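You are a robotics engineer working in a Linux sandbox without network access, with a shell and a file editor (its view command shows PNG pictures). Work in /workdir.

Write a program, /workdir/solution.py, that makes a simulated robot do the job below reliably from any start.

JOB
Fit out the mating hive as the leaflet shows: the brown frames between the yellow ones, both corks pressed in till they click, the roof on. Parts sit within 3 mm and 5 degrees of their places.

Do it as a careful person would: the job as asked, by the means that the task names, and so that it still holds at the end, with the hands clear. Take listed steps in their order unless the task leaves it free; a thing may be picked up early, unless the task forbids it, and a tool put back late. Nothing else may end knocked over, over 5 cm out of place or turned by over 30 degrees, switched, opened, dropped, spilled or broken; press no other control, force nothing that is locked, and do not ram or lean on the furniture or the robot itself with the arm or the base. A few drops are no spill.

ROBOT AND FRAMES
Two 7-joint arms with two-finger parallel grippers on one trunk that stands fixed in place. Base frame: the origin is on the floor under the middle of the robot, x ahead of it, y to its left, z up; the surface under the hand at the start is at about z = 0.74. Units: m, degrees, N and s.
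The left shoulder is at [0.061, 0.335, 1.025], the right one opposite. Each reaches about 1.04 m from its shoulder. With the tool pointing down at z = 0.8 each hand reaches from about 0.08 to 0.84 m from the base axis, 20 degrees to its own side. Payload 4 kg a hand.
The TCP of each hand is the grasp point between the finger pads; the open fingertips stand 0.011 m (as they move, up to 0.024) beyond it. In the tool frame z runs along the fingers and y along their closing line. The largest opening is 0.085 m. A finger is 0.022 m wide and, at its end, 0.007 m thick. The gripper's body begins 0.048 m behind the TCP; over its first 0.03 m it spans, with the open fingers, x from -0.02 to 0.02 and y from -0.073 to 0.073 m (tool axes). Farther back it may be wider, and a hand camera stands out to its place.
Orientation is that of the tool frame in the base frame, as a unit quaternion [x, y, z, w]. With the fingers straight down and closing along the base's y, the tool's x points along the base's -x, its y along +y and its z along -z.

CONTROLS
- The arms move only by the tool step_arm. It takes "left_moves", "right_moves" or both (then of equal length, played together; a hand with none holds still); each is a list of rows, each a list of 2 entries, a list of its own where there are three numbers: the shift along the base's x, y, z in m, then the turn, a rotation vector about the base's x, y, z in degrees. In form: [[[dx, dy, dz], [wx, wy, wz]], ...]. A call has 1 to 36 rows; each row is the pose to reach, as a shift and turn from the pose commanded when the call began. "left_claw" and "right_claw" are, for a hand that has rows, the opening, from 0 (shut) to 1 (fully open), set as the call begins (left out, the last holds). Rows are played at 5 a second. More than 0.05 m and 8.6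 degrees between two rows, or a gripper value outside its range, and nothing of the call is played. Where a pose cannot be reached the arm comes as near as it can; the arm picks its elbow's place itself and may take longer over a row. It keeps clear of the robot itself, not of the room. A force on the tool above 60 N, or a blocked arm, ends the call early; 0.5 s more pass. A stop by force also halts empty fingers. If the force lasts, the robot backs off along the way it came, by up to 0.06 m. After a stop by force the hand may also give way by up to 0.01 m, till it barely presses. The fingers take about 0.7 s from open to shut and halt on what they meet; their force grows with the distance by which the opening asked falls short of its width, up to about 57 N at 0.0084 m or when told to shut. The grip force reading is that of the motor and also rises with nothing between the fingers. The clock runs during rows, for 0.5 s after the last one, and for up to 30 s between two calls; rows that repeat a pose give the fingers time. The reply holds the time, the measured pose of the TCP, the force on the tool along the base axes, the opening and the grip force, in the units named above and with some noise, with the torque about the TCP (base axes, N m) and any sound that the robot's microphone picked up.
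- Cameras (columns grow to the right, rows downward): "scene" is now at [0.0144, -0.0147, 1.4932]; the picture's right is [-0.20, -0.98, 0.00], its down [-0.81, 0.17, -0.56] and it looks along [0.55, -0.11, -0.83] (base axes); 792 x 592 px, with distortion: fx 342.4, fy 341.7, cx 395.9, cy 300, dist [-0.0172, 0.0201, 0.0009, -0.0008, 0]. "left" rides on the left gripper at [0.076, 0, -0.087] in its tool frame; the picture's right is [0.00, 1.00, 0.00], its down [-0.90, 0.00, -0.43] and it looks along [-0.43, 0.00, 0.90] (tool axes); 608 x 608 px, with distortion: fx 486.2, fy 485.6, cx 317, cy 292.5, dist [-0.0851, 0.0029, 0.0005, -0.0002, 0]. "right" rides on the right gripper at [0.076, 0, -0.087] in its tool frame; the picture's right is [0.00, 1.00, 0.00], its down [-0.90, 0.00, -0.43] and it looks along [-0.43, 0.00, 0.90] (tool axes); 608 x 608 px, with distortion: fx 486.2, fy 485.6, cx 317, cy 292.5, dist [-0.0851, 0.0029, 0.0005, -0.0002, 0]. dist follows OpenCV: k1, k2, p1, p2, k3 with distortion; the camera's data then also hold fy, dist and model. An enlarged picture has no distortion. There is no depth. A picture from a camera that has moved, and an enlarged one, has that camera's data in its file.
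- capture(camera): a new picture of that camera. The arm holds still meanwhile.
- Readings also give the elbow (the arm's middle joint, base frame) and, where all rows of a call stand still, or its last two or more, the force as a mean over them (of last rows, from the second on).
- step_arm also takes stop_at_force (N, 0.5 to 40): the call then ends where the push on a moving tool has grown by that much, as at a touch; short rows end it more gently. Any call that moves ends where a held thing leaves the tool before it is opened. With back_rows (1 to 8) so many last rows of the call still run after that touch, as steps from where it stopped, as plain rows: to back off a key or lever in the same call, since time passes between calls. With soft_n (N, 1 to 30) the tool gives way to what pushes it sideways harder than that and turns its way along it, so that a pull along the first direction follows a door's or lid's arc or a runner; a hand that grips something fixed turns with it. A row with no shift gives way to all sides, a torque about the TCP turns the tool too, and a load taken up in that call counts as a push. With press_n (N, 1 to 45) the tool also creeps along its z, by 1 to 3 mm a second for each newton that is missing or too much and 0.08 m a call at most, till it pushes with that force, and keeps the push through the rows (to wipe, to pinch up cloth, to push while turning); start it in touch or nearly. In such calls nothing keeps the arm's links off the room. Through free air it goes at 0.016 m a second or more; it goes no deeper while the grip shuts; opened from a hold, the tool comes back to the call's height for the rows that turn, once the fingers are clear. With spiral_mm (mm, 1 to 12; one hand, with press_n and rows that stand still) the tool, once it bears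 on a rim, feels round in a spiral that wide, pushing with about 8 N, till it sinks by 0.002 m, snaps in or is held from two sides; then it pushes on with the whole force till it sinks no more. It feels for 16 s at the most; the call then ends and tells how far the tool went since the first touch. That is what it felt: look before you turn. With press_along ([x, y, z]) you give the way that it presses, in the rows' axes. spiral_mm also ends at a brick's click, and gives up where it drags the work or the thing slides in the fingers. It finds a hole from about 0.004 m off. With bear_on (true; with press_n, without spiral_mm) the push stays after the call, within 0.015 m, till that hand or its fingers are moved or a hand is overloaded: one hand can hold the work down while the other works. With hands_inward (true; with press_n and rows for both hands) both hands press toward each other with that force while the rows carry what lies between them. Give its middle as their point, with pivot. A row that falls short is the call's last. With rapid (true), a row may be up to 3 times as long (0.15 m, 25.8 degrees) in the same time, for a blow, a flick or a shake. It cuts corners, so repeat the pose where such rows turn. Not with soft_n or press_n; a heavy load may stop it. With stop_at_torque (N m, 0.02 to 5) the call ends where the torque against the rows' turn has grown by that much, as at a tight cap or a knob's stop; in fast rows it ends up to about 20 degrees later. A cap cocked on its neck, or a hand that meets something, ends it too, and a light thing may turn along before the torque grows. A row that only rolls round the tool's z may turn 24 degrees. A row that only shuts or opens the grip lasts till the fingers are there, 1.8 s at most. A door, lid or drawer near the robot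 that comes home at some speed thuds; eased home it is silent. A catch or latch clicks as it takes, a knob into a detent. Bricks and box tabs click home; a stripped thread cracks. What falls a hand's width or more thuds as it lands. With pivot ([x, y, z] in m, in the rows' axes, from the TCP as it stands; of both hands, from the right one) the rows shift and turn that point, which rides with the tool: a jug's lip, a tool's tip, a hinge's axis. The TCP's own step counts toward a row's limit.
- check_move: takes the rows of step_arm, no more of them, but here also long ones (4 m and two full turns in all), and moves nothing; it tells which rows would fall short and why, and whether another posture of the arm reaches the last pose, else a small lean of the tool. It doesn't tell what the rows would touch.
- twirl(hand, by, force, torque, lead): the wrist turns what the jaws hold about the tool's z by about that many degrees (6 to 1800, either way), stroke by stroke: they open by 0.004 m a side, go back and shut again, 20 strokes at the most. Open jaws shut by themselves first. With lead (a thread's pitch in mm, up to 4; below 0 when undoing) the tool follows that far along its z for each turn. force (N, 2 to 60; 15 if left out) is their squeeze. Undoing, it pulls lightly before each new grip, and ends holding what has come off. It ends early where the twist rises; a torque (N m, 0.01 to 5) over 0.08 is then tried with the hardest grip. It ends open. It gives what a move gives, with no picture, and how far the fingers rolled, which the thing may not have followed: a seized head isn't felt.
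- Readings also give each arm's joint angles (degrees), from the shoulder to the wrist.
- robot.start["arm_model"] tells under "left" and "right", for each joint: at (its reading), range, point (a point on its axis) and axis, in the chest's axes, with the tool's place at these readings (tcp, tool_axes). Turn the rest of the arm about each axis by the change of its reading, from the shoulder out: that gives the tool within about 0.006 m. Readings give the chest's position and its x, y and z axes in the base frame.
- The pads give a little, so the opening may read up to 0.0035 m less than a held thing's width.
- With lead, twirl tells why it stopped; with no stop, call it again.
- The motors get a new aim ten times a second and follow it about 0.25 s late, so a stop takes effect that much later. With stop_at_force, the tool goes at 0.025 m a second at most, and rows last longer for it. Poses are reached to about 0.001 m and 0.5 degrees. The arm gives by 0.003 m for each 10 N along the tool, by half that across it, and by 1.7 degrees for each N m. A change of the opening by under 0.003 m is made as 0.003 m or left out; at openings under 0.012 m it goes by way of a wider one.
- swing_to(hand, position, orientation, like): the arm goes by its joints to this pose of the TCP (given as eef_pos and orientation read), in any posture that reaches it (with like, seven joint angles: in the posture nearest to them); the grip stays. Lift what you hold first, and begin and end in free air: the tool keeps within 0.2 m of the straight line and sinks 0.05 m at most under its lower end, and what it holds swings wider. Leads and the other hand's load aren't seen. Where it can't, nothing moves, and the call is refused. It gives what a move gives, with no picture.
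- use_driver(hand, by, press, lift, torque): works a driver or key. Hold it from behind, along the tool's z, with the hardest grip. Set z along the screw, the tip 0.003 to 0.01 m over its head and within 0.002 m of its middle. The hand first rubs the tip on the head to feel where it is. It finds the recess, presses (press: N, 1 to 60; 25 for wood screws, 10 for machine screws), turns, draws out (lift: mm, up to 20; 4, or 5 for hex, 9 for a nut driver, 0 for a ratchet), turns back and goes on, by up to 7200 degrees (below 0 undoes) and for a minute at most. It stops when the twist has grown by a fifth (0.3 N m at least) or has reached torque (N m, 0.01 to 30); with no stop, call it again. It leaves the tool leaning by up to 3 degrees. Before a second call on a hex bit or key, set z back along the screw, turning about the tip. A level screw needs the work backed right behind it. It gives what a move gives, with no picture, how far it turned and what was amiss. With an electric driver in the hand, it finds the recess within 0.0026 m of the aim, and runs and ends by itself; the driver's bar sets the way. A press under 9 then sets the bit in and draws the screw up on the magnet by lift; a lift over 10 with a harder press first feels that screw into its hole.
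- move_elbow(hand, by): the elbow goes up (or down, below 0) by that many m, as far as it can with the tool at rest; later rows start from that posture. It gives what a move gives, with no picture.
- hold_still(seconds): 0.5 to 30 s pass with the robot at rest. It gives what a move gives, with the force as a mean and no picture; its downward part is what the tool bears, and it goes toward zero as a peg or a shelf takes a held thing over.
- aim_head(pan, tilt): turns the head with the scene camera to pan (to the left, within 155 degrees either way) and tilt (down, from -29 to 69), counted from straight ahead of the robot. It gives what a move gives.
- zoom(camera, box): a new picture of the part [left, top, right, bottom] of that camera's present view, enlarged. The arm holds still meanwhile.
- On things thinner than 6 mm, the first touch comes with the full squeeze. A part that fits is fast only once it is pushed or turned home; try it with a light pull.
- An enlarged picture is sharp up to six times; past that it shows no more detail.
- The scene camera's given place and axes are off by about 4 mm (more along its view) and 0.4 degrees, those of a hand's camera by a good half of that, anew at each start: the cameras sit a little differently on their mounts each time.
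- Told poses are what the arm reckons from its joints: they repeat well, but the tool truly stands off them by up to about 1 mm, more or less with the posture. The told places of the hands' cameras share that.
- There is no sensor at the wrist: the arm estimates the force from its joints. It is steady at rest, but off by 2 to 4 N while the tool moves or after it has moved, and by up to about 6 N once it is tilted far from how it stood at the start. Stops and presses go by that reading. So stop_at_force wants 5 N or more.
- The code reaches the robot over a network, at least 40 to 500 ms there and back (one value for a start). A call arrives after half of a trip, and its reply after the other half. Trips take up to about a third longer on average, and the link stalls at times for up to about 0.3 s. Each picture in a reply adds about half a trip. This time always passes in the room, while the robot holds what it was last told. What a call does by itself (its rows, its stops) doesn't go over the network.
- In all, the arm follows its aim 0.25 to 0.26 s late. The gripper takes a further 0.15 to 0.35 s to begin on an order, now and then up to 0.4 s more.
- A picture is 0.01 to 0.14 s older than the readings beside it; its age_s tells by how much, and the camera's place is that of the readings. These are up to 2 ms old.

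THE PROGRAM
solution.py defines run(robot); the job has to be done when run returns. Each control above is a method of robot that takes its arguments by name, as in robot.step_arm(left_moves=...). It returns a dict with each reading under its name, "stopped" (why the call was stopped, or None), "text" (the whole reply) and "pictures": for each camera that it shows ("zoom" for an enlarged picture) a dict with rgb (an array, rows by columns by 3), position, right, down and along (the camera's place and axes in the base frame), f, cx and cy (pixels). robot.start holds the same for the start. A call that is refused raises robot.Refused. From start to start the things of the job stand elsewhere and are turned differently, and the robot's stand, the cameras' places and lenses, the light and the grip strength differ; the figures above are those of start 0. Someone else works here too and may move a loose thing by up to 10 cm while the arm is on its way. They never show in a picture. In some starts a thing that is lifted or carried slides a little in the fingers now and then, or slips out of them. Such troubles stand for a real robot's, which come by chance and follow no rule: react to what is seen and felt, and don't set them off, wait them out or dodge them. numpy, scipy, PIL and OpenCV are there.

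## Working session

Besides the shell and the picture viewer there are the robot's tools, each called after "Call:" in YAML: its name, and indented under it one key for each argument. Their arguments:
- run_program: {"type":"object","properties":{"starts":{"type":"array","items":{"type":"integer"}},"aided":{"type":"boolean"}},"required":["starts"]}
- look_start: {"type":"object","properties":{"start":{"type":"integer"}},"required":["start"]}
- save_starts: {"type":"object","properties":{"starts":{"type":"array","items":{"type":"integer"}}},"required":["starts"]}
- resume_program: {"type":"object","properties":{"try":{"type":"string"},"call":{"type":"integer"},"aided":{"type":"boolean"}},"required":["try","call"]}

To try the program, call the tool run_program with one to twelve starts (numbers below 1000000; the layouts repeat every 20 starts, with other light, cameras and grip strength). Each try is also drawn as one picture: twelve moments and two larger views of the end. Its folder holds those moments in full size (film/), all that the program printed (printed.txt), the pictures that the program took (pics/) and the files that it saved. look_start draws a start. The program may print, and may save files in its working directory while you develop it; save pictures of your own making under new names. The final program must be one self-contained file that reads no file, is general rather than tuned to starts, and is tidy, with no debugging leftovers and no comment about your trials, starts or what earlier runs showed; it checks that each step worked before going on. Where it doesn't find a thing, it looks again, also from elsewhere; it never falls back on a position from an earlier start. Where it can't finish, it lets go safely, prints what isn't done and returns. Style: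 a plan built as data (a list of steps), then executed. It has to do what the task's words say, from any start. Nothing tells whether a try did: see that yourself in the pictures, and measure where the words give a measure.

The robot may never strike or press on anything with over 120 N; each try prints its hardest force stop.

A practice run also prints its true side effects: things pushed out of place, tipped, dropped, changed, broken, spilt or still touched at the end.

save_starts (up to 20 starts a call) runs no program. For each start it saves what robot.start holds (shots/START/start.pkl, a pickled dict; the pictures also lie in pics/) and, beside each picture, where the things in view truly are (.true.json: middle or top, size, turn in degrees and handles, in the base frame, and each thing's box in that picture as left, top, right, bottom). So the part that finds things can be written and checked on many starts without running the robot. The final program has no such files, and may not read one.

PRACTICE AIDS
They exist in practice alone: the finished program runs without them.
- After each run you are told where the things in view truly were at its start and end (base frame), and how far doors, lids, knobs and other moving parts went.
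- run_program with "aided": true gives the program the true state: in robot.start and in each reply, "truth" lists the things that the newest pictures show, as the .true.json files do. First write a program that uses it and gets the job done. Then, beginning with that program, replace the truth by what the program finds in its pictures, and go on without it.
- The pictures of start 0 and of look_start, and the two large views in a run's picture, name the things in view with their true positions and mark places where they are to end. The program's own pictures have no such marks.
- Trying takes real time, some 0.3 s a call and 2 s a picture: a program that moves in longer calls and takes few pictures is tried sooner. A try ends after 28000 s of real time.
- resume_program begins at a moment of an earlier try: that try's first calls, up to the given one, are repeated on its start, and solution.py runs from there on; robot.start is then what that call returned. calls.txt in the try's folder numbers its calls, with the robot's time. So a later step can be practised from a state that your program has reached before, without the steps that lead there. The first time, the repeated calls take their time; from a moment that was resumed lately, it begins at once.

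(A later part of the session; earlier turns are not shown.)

```bash
cd /workdir && cat src/30_vision.py src/35_search.py
```

```text
# ---------------------------------------------------------------------------------------------
# Pictures and the edges that a model should show in them
# ---------------------------------------------------------------------------------------------

class View:
    """One picture with the place of its camera."""

    def __init__(self, camera, picture, mount):
        self.camera = camera
        self.mount = mount
        axes = np.column_stack([picture[k] for k in ("right", "down", "along")])
        self.told = pose(picture["position"], Rotation.from_matrix(axes).as_matrix())
        self.nudge = np.eye(4)
        self.focal = np.array([picture["f"], picture.get("fy", picture["f"])], float)
        self.centre = np.array([picture["cx"], picture["cy"]], float)
        self.dist = np.array(picture.get("dist", np.zeros(5)), float)
        self.rgb = cv2.GaussianBlur(np.asarray(picture["rgb"], np.float32), (0, 0), 0.7)
        self.size = np.array(self.rgb.shape[1::-1])
        self.blockers = []

    @property
    def pose(self):
        return self.told @ self.mount.error @ self.nudge

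    def pixels(self, local):
        """Pixels of points that are given in the camera's frame."""
        depth = np.maximum(local[..., 2], 1e-3)
        x, y = np.clip(local[..., 0] / depth, -1.6, 1.6), np.clip(local[..., 1] / depth, -1.6, 1.6)
        k1, k2, p1, p2, k3 = self.dist
        r2 = x * x + y * y
        radial = 1 + r2 * (k1 + r2 * (k2 + r2 * k3))
        u = x * radial + 2 * p1 * x * y + p2 * (r2 + 2 * x * x)
        v = y * radial + p1 * (r2 + 2 * y * y) + 2 * p2 * x * y
        return np.stack([u, v], -1) * self.focal + self.centre

    def project(self, points):
        return self.pixels(apply(inverse(self.pose), points))

    def inside(self, pixels, margin=0):
        return np.all((pixels >= margin) & (pixels <= self.size - 1 - margin), axis=-1)

    def colours(self, pixels):
        return cv2.remap(self.rgb, pixels.astype(np.float32), None, cv2.INTER_LINEAR, borderMode=cv2.BORDER_REPLICATE)

    def tint(self, rgb):
        return tint(rgb) - self.mount.cast


@dataclass
class Mount:
    """What has been learnt about one camera: how it truly sits, and its colour cast."""
    error: np.ndarray = field(default_factory=lambda: np.eye(4))
    cast: np.ndarray = field(default_factory=lambda: np.zeros(2))


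def tint(rgb):
    """Colour without brightness: the logarithms of red and of blue over green."""
    log = np.log(rgb + 6.0)
    return np.stack([log[..., 0] - log[..., 1], log[..., 2] - log[..., 1]], -1)


def likeness(tints, paint):
    """How well tints suit a paint (given by its number), from 0 to 1."""
    dull, vivid = PAINT_TINTS[paint, 0], PAINT_TINTS[paint, 1]
    span = vivid - dull
    share = np.clip(((tints - dull) * span).sum(-1) / (span * span).sum(-1), 0, 1)
    miss = tints - dull - share[..., None] * span
    return np.exp(-0.5 * (miss * miss).sum(-1) / PAINT_SPREAD[paint] ** 2)


def cast_rays(camera, rays, bodies):
    """First hits of rays (camera frame, z = 1) on (shape, pose) pairs: depth, body, paint, normal."""
    depth = np.full(len(rays), np.inf)
    body, paint, normal = np.full(len(rays), -1), np.zeros(len(rays), int), np.zeros((len(rays), 3))
    if len(rays) == 0:
        return depth, body, paint, normal
    low, high = rays[:, :2].min(0), rays[:, :2].max(0)
    for number, (shape, T) in enumerate(bodies):
        local = inverse(camera) @ T
        middle = apply(local, shape.middle)
        if middle[2] > 1.5 * shape.radius:
            half = 2.0 * shape.radius / (middle[2] - shape.radius)
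            if np.any(middle[:2] / middle[2] + half < low) or np.any(middle[:2] / middle[2] - half > high):
                continue
        for solid in shape.solids:
            corners = apply(local, solid.corners)
            if corners[:, 2].max() < 0.005:
                continue
            pick = np.arange(len(rays))
            if corners[:, 2].min() > 0.005:
                flat = corners[:, :2] / corners[:, 2:]
                (u0, v0), (u1, v1) = flat.min(0), flat.max(0)
                pick = np.flatnonzero((rays[:, 0] >= u0) & (rays[:, 0] <= u1) & (rays[:, 1] >= v0) & (rays[:, 1] <= v1))
            if len(pick) == 0:
                continue
            normals = solid.planes[:, :3] @ local[:3, :3].T
            slope = rays[pick] @ normals.T
            slope[np.abs(slope) < 1e-12] = 1e-12
            at = (normals @ local[:3, 3] - solid.planes[:, 3]) / slope
            enter = np.where(slope < 0, at, -np.inf)
            first = enter.max(1)
            hit = (first < np.where(slope > 0, at, np.inf).min(1)) & (first > 0.005) & (first < depth[pick])
            where = pick[hit]
            depth[where], body[where], paint[where] = first[hit], number, PAINTS.index(solid.paint)
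            normal[where] = normals[enter[hit].argmax(1)]
    return depth, body, paint, normal


@dataclass
class Outline:
    """Points on the edges of a shape that a camera sees, with the paints on either side."""
    points: np.ndarray
    tangents: np.ndarray
    paints: np.ndarray
    weights: np.ndarray
    edge: np.ndarray


def outline(shape, T, camera, others, spacing, gap, keep=None):
    """Visible edge points; spacing and the gap at which both sides are probed are angles (radians)."""
    eye = apply(inverse(T), camera[:3, 3])
    start, end, first, second = shape.edges.transpose(1, 0, 2)
    toward = eye - (start + end) / 2
    facing = np.stack([(toward * first).sum(1), (toward * second).sum(1)]) > 0
    sharp = (first * second).sum(1) < 0.9
    seen_length = np.linalg.norm(np.cross(end - start, unit(toward)), axis=1) / np.linalg.norm(toward, axis=1)
    count = np.minimum(np.floor(seen_length / spacing + 0.6), 120).astype(int)
    count *= (facing[0] != facing[1]) | (facing[0] & sharp)
    edge = np.repeat(np.arange(len(count)), count)
    share = (np.arange(len(edge)) - np.repeat(np.cumsum(count) - count, count) + 0.5) / count[edge]
    points = start[edge] + share[:, None] * (end - start)[edge]
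    tangents = unit(end - start)[edge]
    to_camera = inverse(camera) @ T
    local = apply(to_camera, points)
    ok = local[:, 2] > 0.02
    if keep is not None:
        ok &= keep(local)
    edge, points, tangents, local = edge[ok], points[ok], tangents[ok], local[ok]

    across = unit(np.cross(tangents, points - eye))
    reach = np.linalg.norm(local, axis=1)
    probe = across @ to_camera[:3, :3].T * (gap * reach)[:, None]
    rays = np.stack([local - probe, local + probe, local])
    rays /= rays[..., 2:]
    depth, body, paint, normal = (a.reshape(3, len(edge), *a.shape[1:])
                                  for a in cast_rays(camera, rays.reshape(-1, 3), [(shape, T)] + list(others)))
    open_to_view = depth[2] > local[:, 2] - 0.4 * MM
    depth, body, paint, normal = np.minimum(depth[:2], 99.0), body[:2], paint[:2], normal[:2]
    flush = 0.3 * MM + 1.3 * gap * reach * ~sharp[edge]
    adjoins = (body >= 0) & (np.abs(((rays[:2] * depth[..., None] - local) * normal).sum(2)) < flush)
    visible = open_to_view & np.any(adjoins & (body == 0), axis=0) & np.all(adjoins | (depth > local[:, 2]), axis=0)
    step = ~np.all(adjoins, axis=0)
    fold = (normal[0] * normal[1]).sum(1) < 0.9
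    painted = paint[0] != paint[1]
    ok = visible & (step | fold | painted)
    weights = np.where(painted, 1.0, 0.6)

    bisector = first[edge] + second[edge]
    outward = across * np.sign((across * bisector).sum(1))[:, None]
    outward = np.where(np.all(facing[:, edge], axis=0)[:, None], unit(bisector), outward)
    inset = outward - bisector / (1 + (first * second).sum(1)[edge, None])
    points = points + inset * (shape.rounded * sharp)[edge, None]
    return Outline(points[ok], tangents[ok], paint.T[ok], weights[ok], edge[ok])


class Match:
    """The outline of one thing in one view, and the picture's edges that may belong to it."""
    CHOICES = 4

    def __init__(self, thing, view, others, reach):
        self.thing, self.view = thing, view
        camera, focal = view.pose, view.focal[0]
        line = outline(thing.shape, thing.pose, camera, list(others) + view.blockers, 7 / focal, 1.5 / focal,
                       keep=lambda local: view.inside(view.pixels(local), 4))
        self.line = line
        self.count = len(line.points)
        if self.count == 0:
            return
        local = apply(inverse(camera) @ thing.pose, line.points)
        self.scale = focal / local[:, 2]
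        self.start = view.pixels(local)
        along = unit(view.project(apply(thing.pose, line.points + line.tangents * 0.2 * MM)) - self.start)
        self.normal = np.stack([along[:, 1], -along[:, 0]], 1)
        width = int(np.clip(reach * np.median(self.scale), 4, 40)) + 3
        steps = np.arange(-width, width + 1.0)
        profile = self.start[:, None] + steps[:, None] * self.normal[:, None]
        strips = [view.colours(profile + k * along[:, None]) for k in (-3, -1.5, 0, 1.5, 3)]
        colour = np.mean(strips, axis=0)
        light = colour[:, 1:-1].mean(2) + 15
        slope = np.linalg.norm(colour[:, 2:] - colour[:, :-2], axis=2)
        crosswise = np.linalg.norm(strips[3] + strips[4] - strips[0] - strips[1], axis=2)[:, 1:-1] / 4.5
        left, mid, right = slope[:, 1:-3], slope[:, 2:-2], slope[:, 3:-1]
        strength = np.maximum(mid - crosswise[:, 2:-2], 0) / light[:, 2:-2]
        quality = strength ** 2 / (strength ** 2 + 0.09 ** 2) * (1 + 0.25 * np.minimum(strength, 1)) / 1.25
        tints = view.tint(colour)
        for side, seen in ((0, tints[:, :-6]), (1, tints[:, 6:])):
            quality = quality * (0.25 + 0.75 * likeness(seen, line.paints[:, side, None]))
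        quality[(mid < left) | (mid <= right)] = 0
        peak = steps[3:-3] + 0.5 * (right - left) / np.maximum(2 * mid - left - right, 1e-6)
        best = np.argsort(-quality, axis=1)[:, :self.CHOICES]
        self.quality = np.take_along_axis(quality, best, 1)
        self.offsets = np.where(self.quality > 0, np.take_along_axis(peak, best, 1), 0.0)

    def misses(self):
        """From each point as it now projects to each of its candidate edges, in pixels."""
        now = self.view.project(apply(self.thing.pose, self.line.points))
        return self.offsets - ((now - self.start) * self.normal).sum(1)[:, None]

    def pull(self, tolerance):
        """Each point's likeliest miss (pixels) and its weight, for a tolerance in m."""
        misses = self.misses()
        spread = np.hypot(tolerance * self.scale, 0.7)
        belief = self.quality * np.exp(-0.5 * (misses / spread[:, None]) ** 2)
        best = belief.argmax(1)[:, None]
        weight = np.take_along_axis(belief, best, 1)[:, 0] * self.line.weights
        return np.take_along_axis(misses, best, 1)[:, 0], weight, spread

    def slopes(self):
        """Change of the points' pixels along their normals with a twist of the thing and of the camera."""
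        to_camera = inverse(self.view.pose) @ self.thing.pose
        local = apply(to_camera, self.line.points)
        here = self.view.pixels(local)
        grad = np.stack([((self.view.pixels(local + 1e-5 * e) - here) * self.normal).sum(1) for e in np.eye(3)], 1) / 1e-5
        own = grad @ to_camera[:3, :3]
        return np.hstack([own, np.cross(self.line.points, own)]), -np.hstack([grad, np.cross(local, grad)])


class Unknown:
    """A pose to be estimated: an attribute of some object, with what is believed about it beforehand.

    The spreads (three in mm, three in degrees) hold in the given frame, which rides with the pose.
    """

    def __init__(self, owner, attribute, spread, frame=None, expected=None):
        self.owner, self.attribute = owner, attribute
        self.expected = self.value.copy() if expected is None else expected
        carry = np.eye(6) if frame is None else adjoint(inverse(frame))
        self.root = carry / np.r_[np.array(spread[:3]) * MM, np.radians(spread[3:])][:, None]

    @property
    def value(self):
        return getattr(self.owner, self.attribute)

    def move(self, six):
        setattr(self.owner, self.attribute, self.value @ untwist(six))


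def adjust(matches, unknowns, tolerance, rounds=4):
    """Move the unknown poses so that the outlines fall on the edges found (robust least squares)."""
    column = {(id(u.owner), u.attribute): 6 * i for i, u in enumerate(unknowns)}
    size = 6 * len(unknowns)
    for _ in range(rounds):
        normal, right = np.zeros((size, size)), np.zeros(size)
        for i, u in enumerate(unknowns):
            block = slice(6 * i, 6 * i + 6)
            normal[block, block] = u.root.T @ u.root
            right[block] = -normal[block, block] @ twist(inverse(u.expected) @ u.value)
        for match in matches:
            miss, weight, spread = match.pull(tolerance)
            of_thing, of_camera = match.slopes()
            rows = np.zeros((match.count, size))
            slopes = {(id(match.view), "nudge"): of_camera, (id(match.view.mount), "error"): of_camera}
            for bearer in match.thing.stack:
                slopes[id(bearer), "offset"] = of_thing @ adjoint(inverse(match.thing.pose) @ bearer.pose)
            for key, slope in slopes.items():
                if key in column:
                    rows[:, column[key]:column[key] + 6] = slope
            weight = weight / (4 * spread ** 2)
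            normal += rows.T @ (rows * weight[:, None])
            right += rows.T @ (miss * weight)
        change = np.linalg.solve(normal, right)
        for i, u in enumerate(unknowns):
            u.move(change[6 * i:6 * i + 6])


def fit(things, views, unknowns, others=(), tolerances=(2.0, 1.0, 0.5, 0.3)):
    """Fit things to views with ever smaller tolerances (mm).  Gives the last matches."""
    for tolerance in tolerances:
        matches = [Match(thing, view, [(o.shape, o.pose) for o in list(things) + list(others) if o is not thing],
                         3 * tolerance * MM) for thing in things for view in views]
        matches = [m for m in matches if m.count]
        adjust(matches, unknowns, tolerance * MM)
    return matches


def agreement(matches, tolerance=0.5):
    """The share of the expected outline that the pictures bear out, and how many points it has."""
    total = sum(m.line.weights.sum() for m in matches)
    found = sum(m.pull(tolerance * MM)[1].sum() for m in matches)
    return found / max(total, 1e-9), sum(m.count for m in matches)


# ---------------------------------------------------------------------------------------------
# Searching the table for a shape
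# ---------------------------------------------------------------------------------------------

DIRECTIONS = 8


@lru_cache(maxsize=None)
def stencil(shape, lie, bearing, slant):
    """What is seen of a shape from afar: level edge points with their directions, and spots of each paint."""
    T, far = np.reshape(lie, (4, 4)), 10.0
    camera = pose(apply(T, shape.middle)) @ turn("z", bearing) @ turn("y", slant) @ shift(z=far) @ turn("x", 180)
    line = outline(shape, T, camera, [], shape.radius / 25 / far, 0.7 * MM / far)
    tangents = line.tangents @ T[:3, :3].T
    edges = np.c_[apply(T, line.points), heading(tangents.T) + 90][np.abs(tangents[:, 2]) < 0.92]
    ticks = np.linspace(-1, 1, 70) * shape.radius / far
    rays = np.array([(u, v, 1.0) for u in ticks for v in ticks])
    depth, body, paint, _ = cast_rays(camera, rays, [(shape, T)])
    spots = np.c_[apply(camera, rays * np.minimum(depth, far)[:, None]), paint][body == 0]
    spots = [spots[spots[:, 3] == p] for p in np.unique(paint[body == 0]) if PAINT_SPREAD[p] < 1]

    def thinned(table, count, step):
        table = table[np.linspace(0, len(table) - 1, count).astype(int)]
        rise = (table[:, 2] / step).round() * step - table[:, 2]
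        table[:, :3] += rise[:, None] * camera[:3, 2] / camera[2, 2]
        return table

    step = max(4 * MM, (shape.radius / (32 * MM)).round() * 4 * MM / 2)
    return thinned(edges, 70, step), [thinned(patch, 13, 2 * step) for patch in spots if len(patch) > 25]


def novelty(view, known):
    """For each pixel of a view, how much an edge there counts: little where known things account for one."""
    weights = np.ones(view.rgb.shape[:2], np.float32)
    for thing in known:
        rest = [(t.shape, t.pose) for t in known if t is not thing]
        line = outline(thing.shape, thing.pose, view.pose, rest, 3 / view.focal[0], 1.5 / view.focal[0],
                       keep=lambda local: view.inside(view.pixels(local)))
        for pixel in view.project(apply(thing.pose, line.points)).round().astype(int):
            cv2.circle(weights, tuple(pixel.tolist()), 4, 0.2, -1)
    return weights


class Chart:
    """Views laid out on level planes over a patch of the table: edge directions and tints, cell by cell."""

    def __init__(self, views, novelties, patch, shape, cell):
        self.views, self.novelties, self.shape, self.cell = views, novelties, shape, cell
        self.xs, self.ys = (np.arange(a - shape.radius, b + shape.radius, cell) for a, b in zip(*patch))
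        self.layers = {}

    def layer(self, z):
        key = round(z / MM)
        if key not in self.layers:
            grid = np.stack(np.broadcast_arrays(self.xs[:, None], self.ys[None], z), -1)
            shape = grid.shape[:2]
            tensor, tints = np.zeros(shape + (3,), np.float32), np.full(shape + (2,), 9, np.float32)
            best, new = np.zeros(shape), np.ones(shape, np.float32)
            for view in self.views:
                pixels = view.project(grid)
                room = np.minimum(pixels, view.size - 1 - pixels).min(2) - 3
                use = room > best
                if not use.any():
                    continue
                best[use] = room[use]
                span = self.cell * view.focal[0] / np.linalg.norm(grid[use].mean(0) - view.pose[:3, 3])
                soft = cv2.GaussianBlur(view.rgb, (0, 0), max(0.3, 0.35 * span))
                rgb = cv2.remap(soft, pixels.astype(np.float32), None, cv2.INTER_LINEAR, borderMode=cv2.BORDER_REPLICATE)
                log = np.log(rgb + 12)
                dx, dy = (cv2.Sobel(log, cv2.CV_32F, a, b, scale=0.125) for a, b in ((0, 1), (1, 0)))
                tensor[use] = np.stack([(dx * dx).sum(2), (dx * dy).sum(2), (dy * dy).sum(2)], -1)[use]
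                tints[use] = view.tint(rgb)[use]
                new[use] = cv2.remap(self.novelties[view], pixels.astype(np.float32), None, cv2.INTER_LINEAR)[use]
            xx, xy, yy = np.moveaxis(tensor, 2, 0)
            total = (xx + yy + 0.07 ** 2) / np.maximum(new, 0.3)
            edges = []
            for angle in np.arange(DIRECTIONS) * 2 * np.pi / DIRECTIONS:
                along = np.maximum((np.cos(angle) * (xx - yy) + 2 * np.sin(angle) * xy) / total, 0).astype(np.float32)
                edges.append(0.5 * (along + cv2.dilate(along, np.ones((3, 3), np.uint8))))
            self.layers[key] = edges, tints, {}
        return self.layers[key]

    def paint(self, z, paint):
        _, tints, paints = self.layer(z)
        if paint not in paints:
            paints[paint] = likeness(tints, paint).astype(np.float32)
        return paints[paint]

    def search(self, lie, height, yaws, count):
        """Scores and poses at which the shape would explain the chart; it lies as `lie`, raised, moved and turned."""
        shape = self.shape
        eye = self.views[0].pose[:3, 3] - (self.xs.mean(), self.ys.mean(), TABLE)
        slant = 15 * round(np.degrees(np.arccos(unit(eye)[2])) / 15)
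        rim = int(shape.radius / self.cell) + 2
        rows, columns = len(self.xs) - 2 * rim, len(self.ys) - 2 * rim
        if min(rows, columns) < 1:
            return []
        best, best_yaw = np.zeros((rows, columns), np.float32), np.zeros((rows, columns))
        for yaw in yaws:
            def cells(points):
                turned = (points[:, 0] + 1j * points[:, 1]) * np.exp(1j * np.radians(yaw)) / self.cell
                return (np.clip(np.c_[turned.real, turned.imag].round().astype(int), -rim, rim) + rim).tolist()

            bearing = 45 * round((heading(eye) - yaw) / 45) % 360 if slant else 0
            edges, spots = stencil(shape, tuple(lie.ravel().round(4)), bearing, slant)
            score = np.zeros_like(best)
            for (i, j), (_, _, z, angle) in zip(cells(edges), edges.tolist()):
                direction = int(round((angle + yaw) / 180 * DIRECTIONS)) % DIRECTIONS
                score += self.layer(height + z)[0][direction][i:i + rows, j:j + columns]
            score /= len(edges)
            for patch in spots:
                fits = sum(self.paint(height + z, int(paint))[i:i + rows, j:j + columns]
                           for (i, j), (_, _, z, paint) in zip(cells(patch), patch.tolist()))
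                score *= 0.3 + 0.7 / len(patch) * fits
            better = score > best
            best[better], best_yaw[better] = score[better], yaw
        found = []
        clear = max(2, int(min(0.5 * shape.radius, 12 * MM) / self.cell))
        for _ in range(count):
            i, j = np.unravel_index(best.argmax(), best.shape)
            if best[i, j] < 0.15:
                break
            found.append((best[i, j], shift(self.xs[i + rim], self.ys[j + rim], height) @ turn("z", best_yaw[i, j]) @ lie))
            best[max(0, i - clear):i + clear + 1, max(0, j - clear):j + clear + 1] = 0
        return found


def paint_agreement(thing, views, others):
    """How well the seen faces of a thing have their paints, for the paint that does worst."""
    scores = {}
    for view in views:
        corners = apply(inverse(view.pose) @ thing.pose, thing.shape.corners)
        flat = np.clip(corners[:, :2] / np.maximum(corners[:, 2:], 0.02), -1.2, 1.2)
        us, vs = (np.linspace(a, b, 40) for a, b in zip(flat.min(0), flat.max(0)))
        rays = np.stack(np.broadcast_arrays(us[:, None], vs[None], 1.0), -1).reshape(-1, 3)
        bodies = [(t.shape, t.pose) for t in [thing] + list(others)] + view.blockers
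        _, body, paint, _ = cast_rays(view.pose, rays, bodies)
        pixels = view.pixels(rays)
        tints = view.tint(view.colours(pixels[None])[0])
        seen = (body == 0) & view.inside(pixels)
        for number in np.unique(paint[seen]):
            scores.setdefault(number, []).extend(likeness(tints[seen & (paint == number)], number))
    return min([np.mean(s) for s in scores.values() if len(s) >= 12], default=0.0)
```

```bash
cd /workdir && cat src/40_arm.py src/50_world.py
```

```text
# ---------------------------------------------------------------------------------------------
# The arms
# ---------------------------------------------------------------------------------------------

UPPER_ARM, FOREARM, WRIST_TO_TCP = 0.4208, 0.3143, 0.309
FULL_GAP = 0.085
MOST_ROWS = 36
CAMERA_IN_TOOL = shift(0.076, 0, -0.087) @ turn("y", -25.5) @ turn("z", 90)


class Trouble(Exception):
    """Something did not go as planned; the step may be tried again."""


def pointing_down(camera_side, tilt=0.0):
    """A tool pose whose camera lies toward the given heading; a tilt swings the fingers that way too."""
    return turn("z", camera_side) @ turn("x", 180) @ turn("y", tilt)


def raised(T, by):
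    return shift(z=by) @ T


class Hand:
    """One arm with its gripper."""

    def __init__(self, rig, name):
        self.rig, self.name = rig, name
        self.side = 1 if name == "left" else -1
        self.shoulder = np.array(rig.reading["chest position"]) + (0.06, 0.33 * self.side, 0)
        self.home = shift(0.28, 0.55 * self.side, 1.12) @ pointing_down(20 * self.side)
        self.aim = self.pose
        self.grip = None

    def read(self, what):
        return np.array(self.rig.reading[f"{self.name}_{what}"], float)

    @property
    def pose(self):
        return pose(self.read("eef_pos"), Rotation.from_quat(self.read("orientation")).as_matrix())

    @property
    def gap(self):
        return float(self.read("finger_gap"))

    @property
    def force(self):
        return np.linalg.norm(self.read("wrist_force"))

    @property
    def holding(self):
        """Whether the fingers stand as far apart as the part that they took is wide."""
        return self.grip is not None and self.grip.spans(self.gap)

    def bodies(self):
        """Shapes and poses of the gripper and the arm, for working out what they hide."""
        T = self.pose
        joints = [self.shoulder, self.read("elbow"), T[:3, 3] - WRIST_TO_TCP * T[:3, 2]]
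        links = [(link_shape(length), pose(a, Rotation.align_vectors([b - a], [UP])[0].as_matrix()))
                 for a, b, length in zip(joints, joints[1:], (UPPER_ARM, FOREARM))]
        return [(shape, T) for shape in gripper_shapes(round(self.gap / MM))] + links

    def posture(self, T):
        """The joint angles for a tool pose with the elbow straight up, and the wrist's distance from the shoulder."""
        wrist = T[:3, 3] - WRIST_TO_TCP * T[:3, 2] - self.shoulder
        span = np.linalg.norm(wrist)
        bent = np.clip(span, 0.2, UPPER_ARM + FOREARM - 1e-4)
        around = np.arctan2(wrist[1], wrist[0])
        lean = np.arccos(wrist[2] / span) - np.arccos((UPPER_ARM ** 2 + bent ** 2 - FOREARM ** 2) / (2 * UPPER_ARM * bent))
        elbow = np.pi - np.arccos((UPPER_ARM ** 2 + FOREARM ** 2 - bent ** 2) / (2 * UPPER_ARM * FOREARM))
        (c, s), (cf, sf) = ((np.cos(a), np.sin(a)) for a in (around, lean + elbow))
        R = np.array([[c * cf, s * cf, -sf], [-s, c, 0], [c * sf, s * sf, cf]]) @ T[:3, :3]
        joints = np.degrees([-around, lean, 0, elbow, np.arctan2(R[1, 2], R[0, 2]),
                             np.arccos(np.clip(R[2, 2], -1, 1)), np.arctan2(-R[2, 1], R[2, 0])])
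        joints[::2] *= self.side
        return joints, span

    def strain(self, T):
        """How near the arm comes to its limits at a pose: zero when at ease, infinite when out of reach."""
        joints, span = self.posture(T)
        shares = np.array([(span - 0.64) / 0.078, (0.33 - span) / 0.068, (joints[5] - 100) / 13, (35 - joints[5]) / 22,
                           (abs(joints[6]) - 125) / 38, (abs(joints[4]) - 80) / 50])
        return np.inf if shares.max() > 1 else float((np.maximum(shares, 0) ** 2).sum())

    def reaches(self, T):
        joints, span = self.posture(T)
        return 0.25 < span < 0.728 and 5 < joints[5] < 118

    def line(self, start, goal, step=0.04, turn_step=8.0):
        """Poses along a straight line, turning the way round that the last joint allows."""
        def poses(count, roll):
            rotation = Rotation.from_matrix(start[:3, :3].T @ goal[:3, :3]).as_rotvec()
            return [pose(start[:3, 3] + share * (goal - start)[:3, 3],
                         start[:3, :3] @ (Rotation.from_rotvec(share * rotation) * Rotation.from_rotvec(share * roll * UP)).as_matrix())
                    for share in np.linspace(0, 1, count + 1)]

        last_joint = [self.posture(T)[0][6] for T in poses(8, 0.0)]
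        roll = self.side * np.radians(last_joint[-1] - np.unwrap(last_joint, period=360)[-1])
        trial = poses(12, roll)
        distance, angle = 12 * np.max([apart(a, b) for a, b in zip(trial, trial[1:])], axis=0)
        return poses(int(max(distance / step, angle / turn_step)) + 1, roll)[1:]

    def follow(self, poses, **options):
        """Pass through poses.  Gives the reply of the last call; a stopped call is the last.

        Rows count from the pose last commanded, so that is kept track of, and drawn toward the measured one.
        """
        for first in range(0, len(poses), MOST_ROWS):
            batch = poses[first:first + MOST_ROWS]
            rows = [[(T - self.aim)[:3, 3].tolist(),
                     Rotation.from_matrix(T[:3, :3] @ self.aim[:3, :3].T).as_rotvec(degrees=True).tolist()] for T in batch]
            reply = self.rig.call("step_arm", **{f"{self.name}_moves": rows}, **options)
            miss = twist(inverse(batch[-1]) @ self.pose)
            if reply["stopped"]:
                self.aim = self.pose
                break
            trust = 0.0 if self.force > 7 else 1.0 if np.linalg.norm(miss[:3]) > 5 * MM else 0.2
            self.aim = batch[-1] @ untwist(trust * miss)
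        return reply

    def move(self, *goals, step=0.04):
        """Go through free air along straight lines."""
        stops = [self.aim, *goals]
        reply = self.follow([T for a, b in zip(stops, stops[1:]) for T in self.line(a, b, step)])
        if not reply["stopped"] and 2 * MM < apart(self.pose, goals[-1])[0] < 0.03:
            self.aim = self.pose
            reply = self.follow(self.line(self.aim, goals[-1], step))
        distance, angle = apart(self.pose, goals[-1])
        if reply["stopped"] or distance > 8 * MM or angle > 3:
            raise Trouble(f"the {self.name} hand did not get where it should ({reply['stopped'] or 'out of reach'})")

    def feel(self, *goals, force=8.0):
        """Go along straight lines, slowly near their ends, until something pushes back.  Tells whether it did."""
        poses = []
        for start, goal in zip((self.aim,) + goals, goals):
            line = self.line(start, goal, 1.5 * MM, 1.5)
            poses += [T for i, T in enumerate(line) if i < 8 or i >= len(line) - 6 or i % 3 == 0]
        return bool(self.follow(poses, stop_at_force=force)["stopped"])

    def lift(self, height):
        """Go straight up, gently at first."""
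        gentle = raised(self.aim, min(height, 0.02))
        reply = self.follow(self.line(self.aim, gentle, 0.005) + self.line(gentle, raised(self.aim, height), 0.02))
        if reply["stopped"]:
            raise Trouble(f"the {self.name} hand was stopped on its way up ({reply['stopped']})")

    def set_gap(self, gap):
        self.follow([self.aim], **{f"{self.name}_claw": float(np.clip(gap / FULL_GAP, 0, 1))})

    def swing_home(self):
        """Go to the resting pose by the joints, which also brings the elbow back to straight up."""
        self.rig.call("swing_to", hand=self.name, position=self.home[:3, 3].tolist(),
                      orientation=Rotation.from_matrix(self.home[:3, :3]).as_quat().tolist(),
                      like=self.posture(self.home)[0].tolist())
        self.aim = self.pose


class Rig:
    """The robot: its latest readings, its hands and its cameras."""

    def __init__(self, robot):
        self.robot = robot
        self.reading = robot.start
        self.sounds = ""
        self.hands = [Hand(self, "left"), Hand(self, "right")]
        self.mounts = {name: Mount() for name in ("scene", "left", "right")}
        self.scene = View("scene", robot.start["pictures"]["scene"], self.mounts["scene"])

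    def call(self, control, **arguments):
        try:
            reply = getattr(self.robot, control)(**arguments)
        except self.robot.Refused as refusal:
            raise Trouble(f"{control} was refused: {refusal}") from None
        self.sounds += str(reply.get("heard", ""))
        if "left_eef_pos" in reply:
            self.reading = reply
        return reply

    def capture(self, camera):
        self.call("hold_still", seconds=0.5)
        return self.view(camera, self.call("capture", camera=camera)["pictures"][camera])

    def zoom(self, point, radius):
        """An enlarged scene picture that reaches `radius` above and below a point."""
        size = self.scene.size
        half = size / size[1] * radius * self.scene.focal[1] / apply(inverse(self.scene.pose), point)[2]
        half = np.clip(half, size / 12, size / 2)
        centre = np.clip(self.scene.project(np.array(point)), half, size - half)
        box = np.r_[centre - half, centre + half].round().astype(int).tolist()
        return self.view("scene", self.call("zoom", camera="scene", box=box)["pictures"]["zoom"])

    def view(self, camera, picture):
        view = View(camera, picture, self.mounts[camera])
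        for hand in self.hands:
            view.blockers += hand.bodies()
            if hand.name == camera:
                view.told[:3, 3] = apply(hand.pose, CAMERA_IN_TOOL[:3, 3])
        return view


# ---------------------------------------------------------------------------------------------
# Where things are
# ---------------------------------------------------------------------------------------------

FAINT, CONVINCING, BEYOND_DOUBT = 0.18, 0.33, 0.55
BENEFIT_OF_DOUBT = 0.1


class Thing:
    """A thing that lies flat on the table (in one of its lies), leans anywhere, or has a carrier (a hand or a thing)."""

    def __init__(self, name, kind):
        self.name, self.kind, self.shape = name, kind, kind.shape
        self.carrier = None
        self.offset = None
        self.lie = kind.lies[0]
        self.lost = False
        self.seat = None
        self.haunts = []
        self.slid = np.zeros(3)

    @property
    def known(self):
        return self.offset is not None and (not isinstance(self.carrier, Thing) or self.carrier.known)

    @property
    def pose(self):
        return self.offset if self.carrier is None else self.carrier.pose @ self.offset

    @pose.setter
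    def pose(self, T):
        self.offset = T if self.carrier is None else inverse(self.carrier.pose) @ T

    @property
    def held(self):
        return isinstance(self.carrier, Hand)

    @property
    def stack(self):
        """The thing itself and those that bear it, down to the one on the table or in a hand."""
        return [self] + (self.carrier.stack if isinstance(self.carrier, Thing) else [])

    def pass_to(self, carrier):
        T = self.pose
        self.carrier = carrier
        self.pose = T

    @property
    def middle(self):
        return apply(self.pose, self.shape.middle)

    @property
    def fitted(self):
        return self.carrier is self.seat.base and not self.lost and self.seat.is_filled_by(self)

    @property
    def flat(self):
        return self.carrier is None and self.lie is not None

    def on_table(self, spread, height=0.7):
        """The thing's pose as an unknown, given that it rests on the table."""
        flat = self.pose @ inverse(self.lie)
        expected = shift(*flat[:2, 3], TABLE) @ turn("z", heading(flat[:, 0])) @ self.lie
        yaw = np.degrees(spread * MM / self.shape.radius) if self.kind.symmetry or abs(self.lie[2, 2]) < 0.99 else 0.01
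        tilt = np.degrees(0.3 * MM / self.shape.radius)
        return Unknown(self, "offset", (spread, spread, height, tilt, tilt, yaw), inverse(self.lie), expected)

    def unknown(self):
        """The thing's pose as an unknown, with the freedom that the table, the fingers or its seat leave it."""
        if self.flat:
            return self.on_table(6)
        if not self.held:
            mm, degrees = (2, 1.5) if self.carrier else (10, 8)
            return Unknown(self, "offset", (mm, mm, mm, degrees, degrees, degrees if self.kind.symmetry else 0.01),
                           pose(self.shape.middle))
        grip = self.carrier.grip
        skew = 5 if grip.swivel else 0.7
        spin = 4 if len(grip.grasp.hold.spins) > 1 else skew
        return Unknown(self, "offset", (3, 0.4, 3, skew, 4, spin), grip.grasp.pinch, grip.in_hand)


def placed(things):
    return [(thing.shape, thing.pose) for thing in things]


def evidence(thing, views, others, matches):
    """How well the views bear out that the thing is where it is taken to be, from 0 to 1."""
    share, count = agreement(matches, 1.0)
    return share * min(1.0, count / 30) * paint_agreement(thing, views, others) ** 0.5


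def learn_cast(views, others):
    """The table's tint is known, so what a camera makes of it gives that camera's colour cast."""
    tints = []
    spots = np.array([(x, y, TABLE) for x in np.arange(0.3, 0.8, 0.01) for y in np.arange(-0.5, 0.5, 0.01)])
    for view in views:
        local = apply(inverse(view.pose), spots)
        local = local[view.inside(view.pixels(local)) & (local[:, 2] > 0.1)]
        _, body, _, _ = cast_rays(view.pose, local / local[:, 2:], [(t.shape, t.pose) for t in others] + view.blockers)
        if np.any(body < 0):
            tints.extend(tint(view.colours(view.pixels(local[body < 0])[None])[0]))
    if len(tints) > 100:
        views[0].mount.cast = np.median(tints, axis=0) - TABLE_TINT


@dataclass
class Sighting:
    """Where a thing may be, and the evidence for that."""
    score: float = 0.0
    pose: np.ndarray = None
    lie: np.ndarray = None

    def __lt__(self, other):
        return self.score + 0.03 * (self.lie is not None) < other.score + 0.03 * (other.lie is not None)


class Search:
    """A search of a patch for a thing of a shape, among other things whose places are known."""

    def __init__(self, thing, shape, views, others, patch):
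        self.kind, self.shape, self.views, self.others, self.patch = thing.kind, shape, views, others, patch
        self.novelties = {view: novelty(view, others) for view in views}

    def room(self, T):
        """How far the shape at a pose is from what is nearest to it; below zero where it would cut into it."""
        return min(lowest([(self.shape, T)]) - TABLE, clearance([(self.shape, T)], placed(self.others)))

    def tried(self, T, lie, roughness=(), views=None):
        trial = Thing("", self.kind)
        trial.shape, trial.offset, trial.lie = self.shape, T, lie
        near = [view for view in views or self.views if view.inside(view.project(trial.middle), -60)]
        for tolerances in (roughness + (2,), (1.2, 0.7)):
            matches = fit([trial], near, [trial.unknown()], self.others, tolerances)
        for match in matches:
            column, row = match.start.round().astype(int).T
            match.line.weights *= self.novelties[match.view][row, column]
        return Sighting(evidence(trial, near, self.others, matches), trial.pose, lie)

    def best(self, sightings):
        return max((s for s in sightings if s.score > 0.1 and abs(self.room(s.pose)) < 4.5 * MM), default=Sighting())

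    def yaws(self, lie, cell):
        first, last = self.kind.headings or (0, self.kind.symmetry if abs(lie[2, 2]) > 0.999 else 360)
        return np.linspace(first, last, int(np.radians(last - first) * self.shape.radius / (2 * cell)) + 1, endpoint=False)

    def at(self, places, likely=False):
        """The best sighting round some poses; where it is likely to be, it gets the benefit of the doubt."""
        best = self.best(self.tried(T, None, (4,)) for T in places)
        if likely and best.score and min(apart(T, best.pose)[0] for T in places) < 6 * MM:
            best.score += BENEFIT_OF_DOUBT
        return best

    def on_table(self, lies, charted=None):
        """Try some lies all over the patch, in the given views or else in all of them."""
        cell = float(np.clip(self.shape.radius / 22, 2 * MM, 5 * MM))
        chart = Chart(charted or self.views, self.novelties, self.patch, self.shape, cell)
        best = self.best(self.tried(T, lie, (1.2 * cell / MM, 0.7 * cell / MM)) for lie in lies
                         for _, T in chart.search(lie, TABLE, self.yaws(lie, cell), 5) if self.room(T) > -12 * MM)
        if best.pose is None or self.kind.headings:
            return best
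        return self.best([best, self.tried(best.pose @ inverse(best.lie) @ turn("z", 180) @ best.lie, best.lie)])

    def anyhow(self, view):
        """Try all attitudes and heights in one view, and the likeliest of them in all views."""
        cell = max(2 * MM, self.shape.radius / 16)
        chart = Chart([view], self.novelties, self.patch, self.shape, cell)
        hints = [hint for lie in self.kind.attitudes for height in (0.0, 0.042, 0.084, 0.126)
                 for hint in chart.search(lie, TABLE + height, self.yaws(lie, cell), 2)]
        likely = (T for _, T in sorted(hints, key=lambda hint: -hint[0]) if abs(self.room(T)) < 25 * MM)
        rough = [self.tried(T, None, (1.5 * cell / MM, cell / MM), [view]) for T in itertools.islice(likely, 80)]
        return self.best(self.tried(s.pose, None, (5, 3)) for s in sorted(rough, reverse=True)[:12])
```

```bash
cd /workdir && cat src/55_route.py
```

```text
# ---------------------------------------------------------------------------------------------
# Choosing hands, grasps and ways
# ---------------------------------------------------------------------------------------------

CARRYING_HEIGHT = TABLE + 0.15
MEETING_POINT = (0.42, 0.0, 1.04)
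MEETING_TURNS = [turn("z", yaw) @ turn("y", lean) for lean in (0, -30, 30) for yaw in (0, 30, -30)]
DROPS = (2 * MM, 4 * MM, 6 * MM)
LETTING_GO = 4
SLIDE_LENGTHS, LEEWAY = (0.035, 0.07, 0.1), 0.04
STANDOFF = shift(z=-25 * MM)


@dataclass(eq=False)
class Option:
    """One hand and grasp for a part at one place.

    The hand comes down from `rise` above and goes the last bit along its fingers; in a snug place it goes straight
    up and down, and barely opens.  It treats the part as if it stood at `place @ alike`: turned so that it looks
    the same, or swivelled.
    """
    hand: Hand
    grasp: Grasp
    part: Thing
    place: np.ndarray
    alike: np.ndarray
    rise: float = 0.0
    obstacles: list = ()
    snug: bool = False
    swivel: float = 0.0
    drop: float = 0.0

    @property
    def tool(self):
        return self.place @ self.alike @ self.grasp.tool

    @property
    def hover(self):
        return self.tool if self.snug else self.tool @ STANDOFF

    @property
    def opening(self):
        """The gap (mm) with which the fingers come or go."""
        hold = self.grasp.hold
        return hold.width + (LETTING_GO if self.snug else hold.play + 0.55 * abs(self.swivel))

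    @property
    def in_hand(self):
        """The part's pose in the tool's frame once the fingers have shut."""
        return inverse(self.grasp.askew(np.clip(self.swivel, -8, 8)) @ self.grasp.tool)

    def spans(self, gap):
        """Whether shut fingers that stand so far apart have the part between them."""
        return -2.5 < gap / MM - self.grasp.hold.width < 2.5 + min(abs(self.swivel), 12) / 2

    @cached_property
    def strain(self):
        tool = self.tool
        lean = np.degrees(np.arccos(np.clip(-tool[2, 2], -1, 1)))
        if lean > 72:
            return np.inf
        return (self.grasp.cost / 2 + abs(self.swivel) / 15 + (max(lean - 15, 0) / 60) ** 2
                + max(self.hand.strain(raised(tool, height)) for height in (0, self.rise)))

    @cached_property
    def crowding(self):
        """A cost for the lack of room round the hand; infinite where it would strike something."""
        def room(T, obstacles=self.obstacles):
            return clearance(gripper(T, self.opening), obstacles)

        def cost(tight, enough):
            return 1.5 * max(0.0, 1 - tight / enough) ** 2

        hand, itself = gripper(self.tool, self.opening), [(self.part.shape, self.place)]
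        if lowest(hand) < TABLE + 2 * MM or lowest(hand[1:]) < TABLE + 6 * MM or clearance(hand[1:], itself) < 3 * MM:
            return np.inf
        tight = room(self.tool)
        if tight < 1 * MM and not self.snug:
            return np.inf
        above = min(room(raised(self.tool, height)) for height in (0.02, 0.05, 0.1))
        if not self.snug:
            above = min(above, *(room(raised(self.hover, height)) for height in (0.0, 0.04, 0.09)))
            if min(room(raised(self.hover, height), itself) for height in (0.015, 0.04, 0.07)) < 1 * MM:
                return np.inf
        tight = min(above, tight)
        if not self.snug or tight > 1 * MM:
            return cost(tight, 10 * MM) if tight > 1 * MM else np.inf
        self.drop = next((drop for drop in DROPS if room(raised(self.tool, drop)) > 0), DROPS[-1])
        tight = min(above, room(raised(self.tool, self.drop)))
        return self.drop / (8 * MM) + cost(tight, 3 * MM) if tight > -1.5 * MM else np.inf


@dataclass(eq=False)
class Carry:
    """One hand and grasp for a part in free air.  It counts as crowded unless it leads onward."""
    hand: Hand
    grasp: Grasp
    strain: float = 0.0
    onward: callable = bool

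    @cached_property
    def crowding(self):
        return 0.0 if self.onward(self) else np.inf


def options(part, place, hands, obstacles, grasps, rise=None, snug=False):
    """The ways to take a part from a pose or, given a rise, to put it there."""
    taking = rise is None
    rise = max(0.1, CARRYING_HEIGHT - lowest([(part.shape, place)])) if taking else rise
    found = [Option(hand, grasp, part, place, alike @ grasp.askew(swivel) if swivel else alike, rise, obstacles, snug, swivel)
             for hand, grasp, alike in itertools.product(hands, grasps, part.kind.turns)
             for swivel in (grasp.hold.swivels if taking else (0,))]
    return [option for option in found if option.strain < np.inf]


@dataclass(order=True)
class Route:
    """How a part is taken or is held, and what is done with it next."""
    cost: float = 20.0
    first: object = field(default=None, compare=False)
    then: object = field(default=None, compare=False)


def cheapest(firsts, thens, toll, to_beat, handing_over=False):
    """The best route from one of the first options to one of the others.  Room is worked out only where it may matter."""
    firsts, thens = (sorted(some, key=lambda option: option.strain) for some in (firsts, thens))
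    for first in firsts:
        for then in thens:
            cost = toll + first.strain + then.strain
            if cost >= to_beat.cost:
                break
            if handing_over:
                suits = first.hand is not then.hand and first.grasp.tool[:3, 2] @ then.grasp.tool[:3, 2] < 0.6
            else:
                suits = first.hand is then.hand and first.grasp is then.grasp
            if not suits:
                continue
            if first.crowding == np.inf:
                break
            cost += first.crowding + then.crowding
            if handing_over and cost < to_beat.cost:
                cost += awkwardness(first.hand, first.grasp, then.hand, then.grasp)
            to_beat = min(to_beat, Route(cost, first, then))
    return to_beat


def meeting(giver, held, taker, wanted, point):
    """The strain and the pose with which one hand offers a part to the other: both lean toward it, each from its side."""
    a, b = held.tool[:3, 2], wanted.tool[:3, 2]
    halfway = unit([a + b - 0.02 * held.tool[:3, 0], a - b])
    upright = pose(rotation=Rotation.align_vectors([(0, 0, -1), (0, -giver.side, 0)], halfway)[0].as_matrix())
    offers = []
    for number, variant in enumerate(MEETING_TURNS):
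        T = pose(point) @ variant @ upright @ pose(-wanted.pinch[:3, 3])
        strain = giver.strain(T @ held.tool @ STANDOFF) + taker.strain(T @ wanted.tool @ STANDOFF)
        if strain < np.inf:
            strain += sum(max(hand.strain(T @ grasp.tool @ shift(z=-back)) for back in (0, 0.08))
                          for hand, grasp in ((giver, held), (taker, wanted)))
        offers.append((strain / 2 + 0.3 * np.sqrt(number), number, T))
    return min(offers)[::2]


@lru_cache(maxsize=None)
def awkwardness(giver, held, taker, wanted):
    """A cost for passing a part from one grasp to another; infinite where the hands would touch."""
    room = min(clearance(gripper(held.tool, held.hold.width + held.hold.play * giving),
                         gripper(wanted.tool, wanted.hold.width + wanted.hold.play * (not giving))) for giving in (0, 1))
    if room < 1 * MM:
        return np.inf
    return meeting(giver, held, taker, wanted, MEETING_POINT)[0] + max(0.0, 1 - room / (8 * MM))


def meeting_place(giver, held, taker, wanted, part, obstacles):
    """Where a part changes hands: low, and over free table if the arms allow."""
    def cost(point):
        strain, T = meeting(giver, held, taker, wanted, point)
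        bodies = [(part.shape, T)] + gripper(T @ held.tool, 60) + gripper(T @ wanted.tool, 60)
        if strain == np.inf or lowest(bodies) < TABLE + 0.05 or clearance(bodies, obstacles, fine=False) < 29 * MM:
            return np.inf, T
        below = min(shape.hull_distance(apply(inverse(U), [(*point[:2], TABLE + 0.01)]))[0] for shape, U in obstacles)
        return strain + 4 * (point[2] - TABLE) + 8 * max(0.0, 0.12 - below) + np.linalg.norm(point[:2] - part.middle[:2]), T

    points = itertools.product((0.38, 0.45, 0.52), (-0.16, -0.08, 0.0, 0.08, 0.16), (0.88, 0.96, 1.04, 1.1))
    least, T = min((cost(np.array(point)) for point in points), key=lambda offer: offer[0])
    return T if least < np.inf else meeting(giver, held, taker, wanted, MEETING_POINT)[1]


def free_spots(part, attitude, obstacles, area):
    """Poses on the table, well apart, at which there is room for a part in an attitude; the handiest first."""
    spots = [np.array((x, y)) for x in np.arange(0.26, 0.72, 0.02) for y in np.arange(-0.5, 0.5, 0.02)
             if (area[:, :2] @ (x, y) + area[:, 2]).max() < 0.02]
    given = []
    for spot in sorted(spots, key=lambda spot: np.linalg.norm(spot - (0.4, 0)) + np.linalg.norm(spot - part.middle[:2]) / 2):
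        T = shift(*spot, TABLE) @ attitude
        if all(np.linalg.norm(spot - other) > 0.08 for other in given):
            if clearance([(part.shape, T)], obstacles, fine=False) > 22 * MM:
                given.append(spot)
                yield T


def route(part, hands, obstacles, area):
    """The best way to bring a part to its seat: by one hand, from hand to hand, or by way of the table."""
    def passes_on(carry):
        return cheapest([Carry(carry.hand, carry.grasp)], puts, 0.0, Route(5.0), handing_over=True).then

    kind = part.kind
    puts = options(part, part.seat.pose, hands, obstacles, kind.grasps, part.seat.way_in[0][2] * MM, snug=True)
    if part.held:
        takes = [Carry(part.carrier, part.carrier.grip.grasp)]
    else:
        takes = options(part, part.pose, hands, obstacles, kind.all_grasps)
    if all(take.crowding == np.inf for take in sorted(takes, key=lambda take: take.strain)):
        return Route()
    best = cheapest(takes, puts, 0.0, Route())
    best = cheapest(takes, puts, 3.0, best, handing_over=True)
    if kind.stands and best.cost > 3.5:
        stops = []
        for yaw in range(0, kind.symmetry or 1, 45):
            for spot in itertools.islice(free_spots(part, turn("z", yaw), obstacles, area), 4):
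                if cheapest(options(part, spot, hands, obstacles, kind.grasps), puts, 0.0, Route(2.5)).then:
                    stops += options(part, spot, hands, obstacles, kind.all_grasps, 0.06)
        best = cheapest(takes, stops, 3.5, best)
        best = cheapest(takes, stops, 7.0, best, handing_over=True)
    if best.cost > 7.0:
        carries = [Carry(hand, grasp, grasp.cost / 2, passes_on) for hand in hands for grasp in kind.all_grasps]
        best = cheapest(takes, carries, 7.0, best, handing_over=True)
    return best


def slider(thing, S, hands, obstacles):
    """The best option for sliding a thing over the table by a shift, or None."""
    def cost(option):
        end = gripper(S @ option.tool, option.opening)
        if clearance(end, obstacles) < 5 * MM:
            return np.inf
        return option.strain + option.crowding + max(option.hand.strain(raised(S @ option.tool, h)) for h in (0, 0.08))

    best = min(options(thing, thing.pose, hands, obstacles, thing.kind.grasps), key=cost, default=None)
    return best if best and cost(best) < np.inf else None


def make_room(part, hands, things, laden, area, farthest):
    """The best way of sliding a neighbour aside so that a hand gets at a part: an option and a shift."""
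    near = [thing for thing in things if thing.flat and thing.kind.holds
            and thing.shape.hull_distance(apply(inverse(thing.pose), part.middle[None]))[0] < 0.2]
    offers = []
    for length, thing in itertools.product(SLIDE_LENGTHS, near):
        rest = placed(other for other in things if thing not in other.stack)
        start, shape = thing.offset, laden(thing)
        away = heading(thing.middle - part.middle)
        for turned in (0, 25, -25, 50, -50, 75, -75, 100, -100):
            along = length * turn("z", away + turned)[:3, 0]
            if thing.seat is None and np.linalg.norm(thing.slid + along) > farthest:
                continue
            room = [clearance([(shape, pose(share * along) @ start)], rest + placed([part]), fine=False) for share in (0, 0.3, 0.6, 1)]
            if min(room[1:]) < min(room[0], 6 * MM) or not (option := slider(thing, pose(along), hands, rest)):
                continue
            thing.offset = pose(along) @ start
            cost = route(part, hands, placed(things), area).cost + 30 * length
            thing.offset = start
            offers.append(Route(cost, option, pose(along)))
            if cost < 6.0 + 30 * length:
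                return min(offers)
    return min(offers + [Route()])


def way(hand, goal, load, obstacles):
    """Stops that lead to a goal: straight up, across at a height that clears everything, and straight down."""
    def room(T):
        bodies = gripper(T, hand.gap / MM) + [(shape, T @ offset) for shape, offset in load]
        return min(lowest(bodies) - TABLE, clearance(bodies, obstacles, fine=False))

    def lifted(T, height):
        T = raised(T, max(0.0, height - T[2, 3]))
        inward = shift(*unit(np.r_[(hand.shoulder - T[:3, 3])[:2], 0]) * 0.02)
        for _ in range(6):
            T = inward @ T if hand.strain(T) == np.inf else T
        return T

    start = hand.aim
    for margin, height in itertools.product((20 * MM, 6 * MM), np.arange(min(start[2, 3], goal[2, 3]), 1.22, 0.03)):
        first, last = lifted(start, height), lifted(goal, height)
        crossing = [first] + hand.line(first, last, 0.03, 12)
        if all(hand.reaches(T) for T in crossing[1:]) and all(room(T) > margin for T in crossing):
            return [first, last, goal]
    raise Trouble(f"no clear way for the {hand.name} hand")
```

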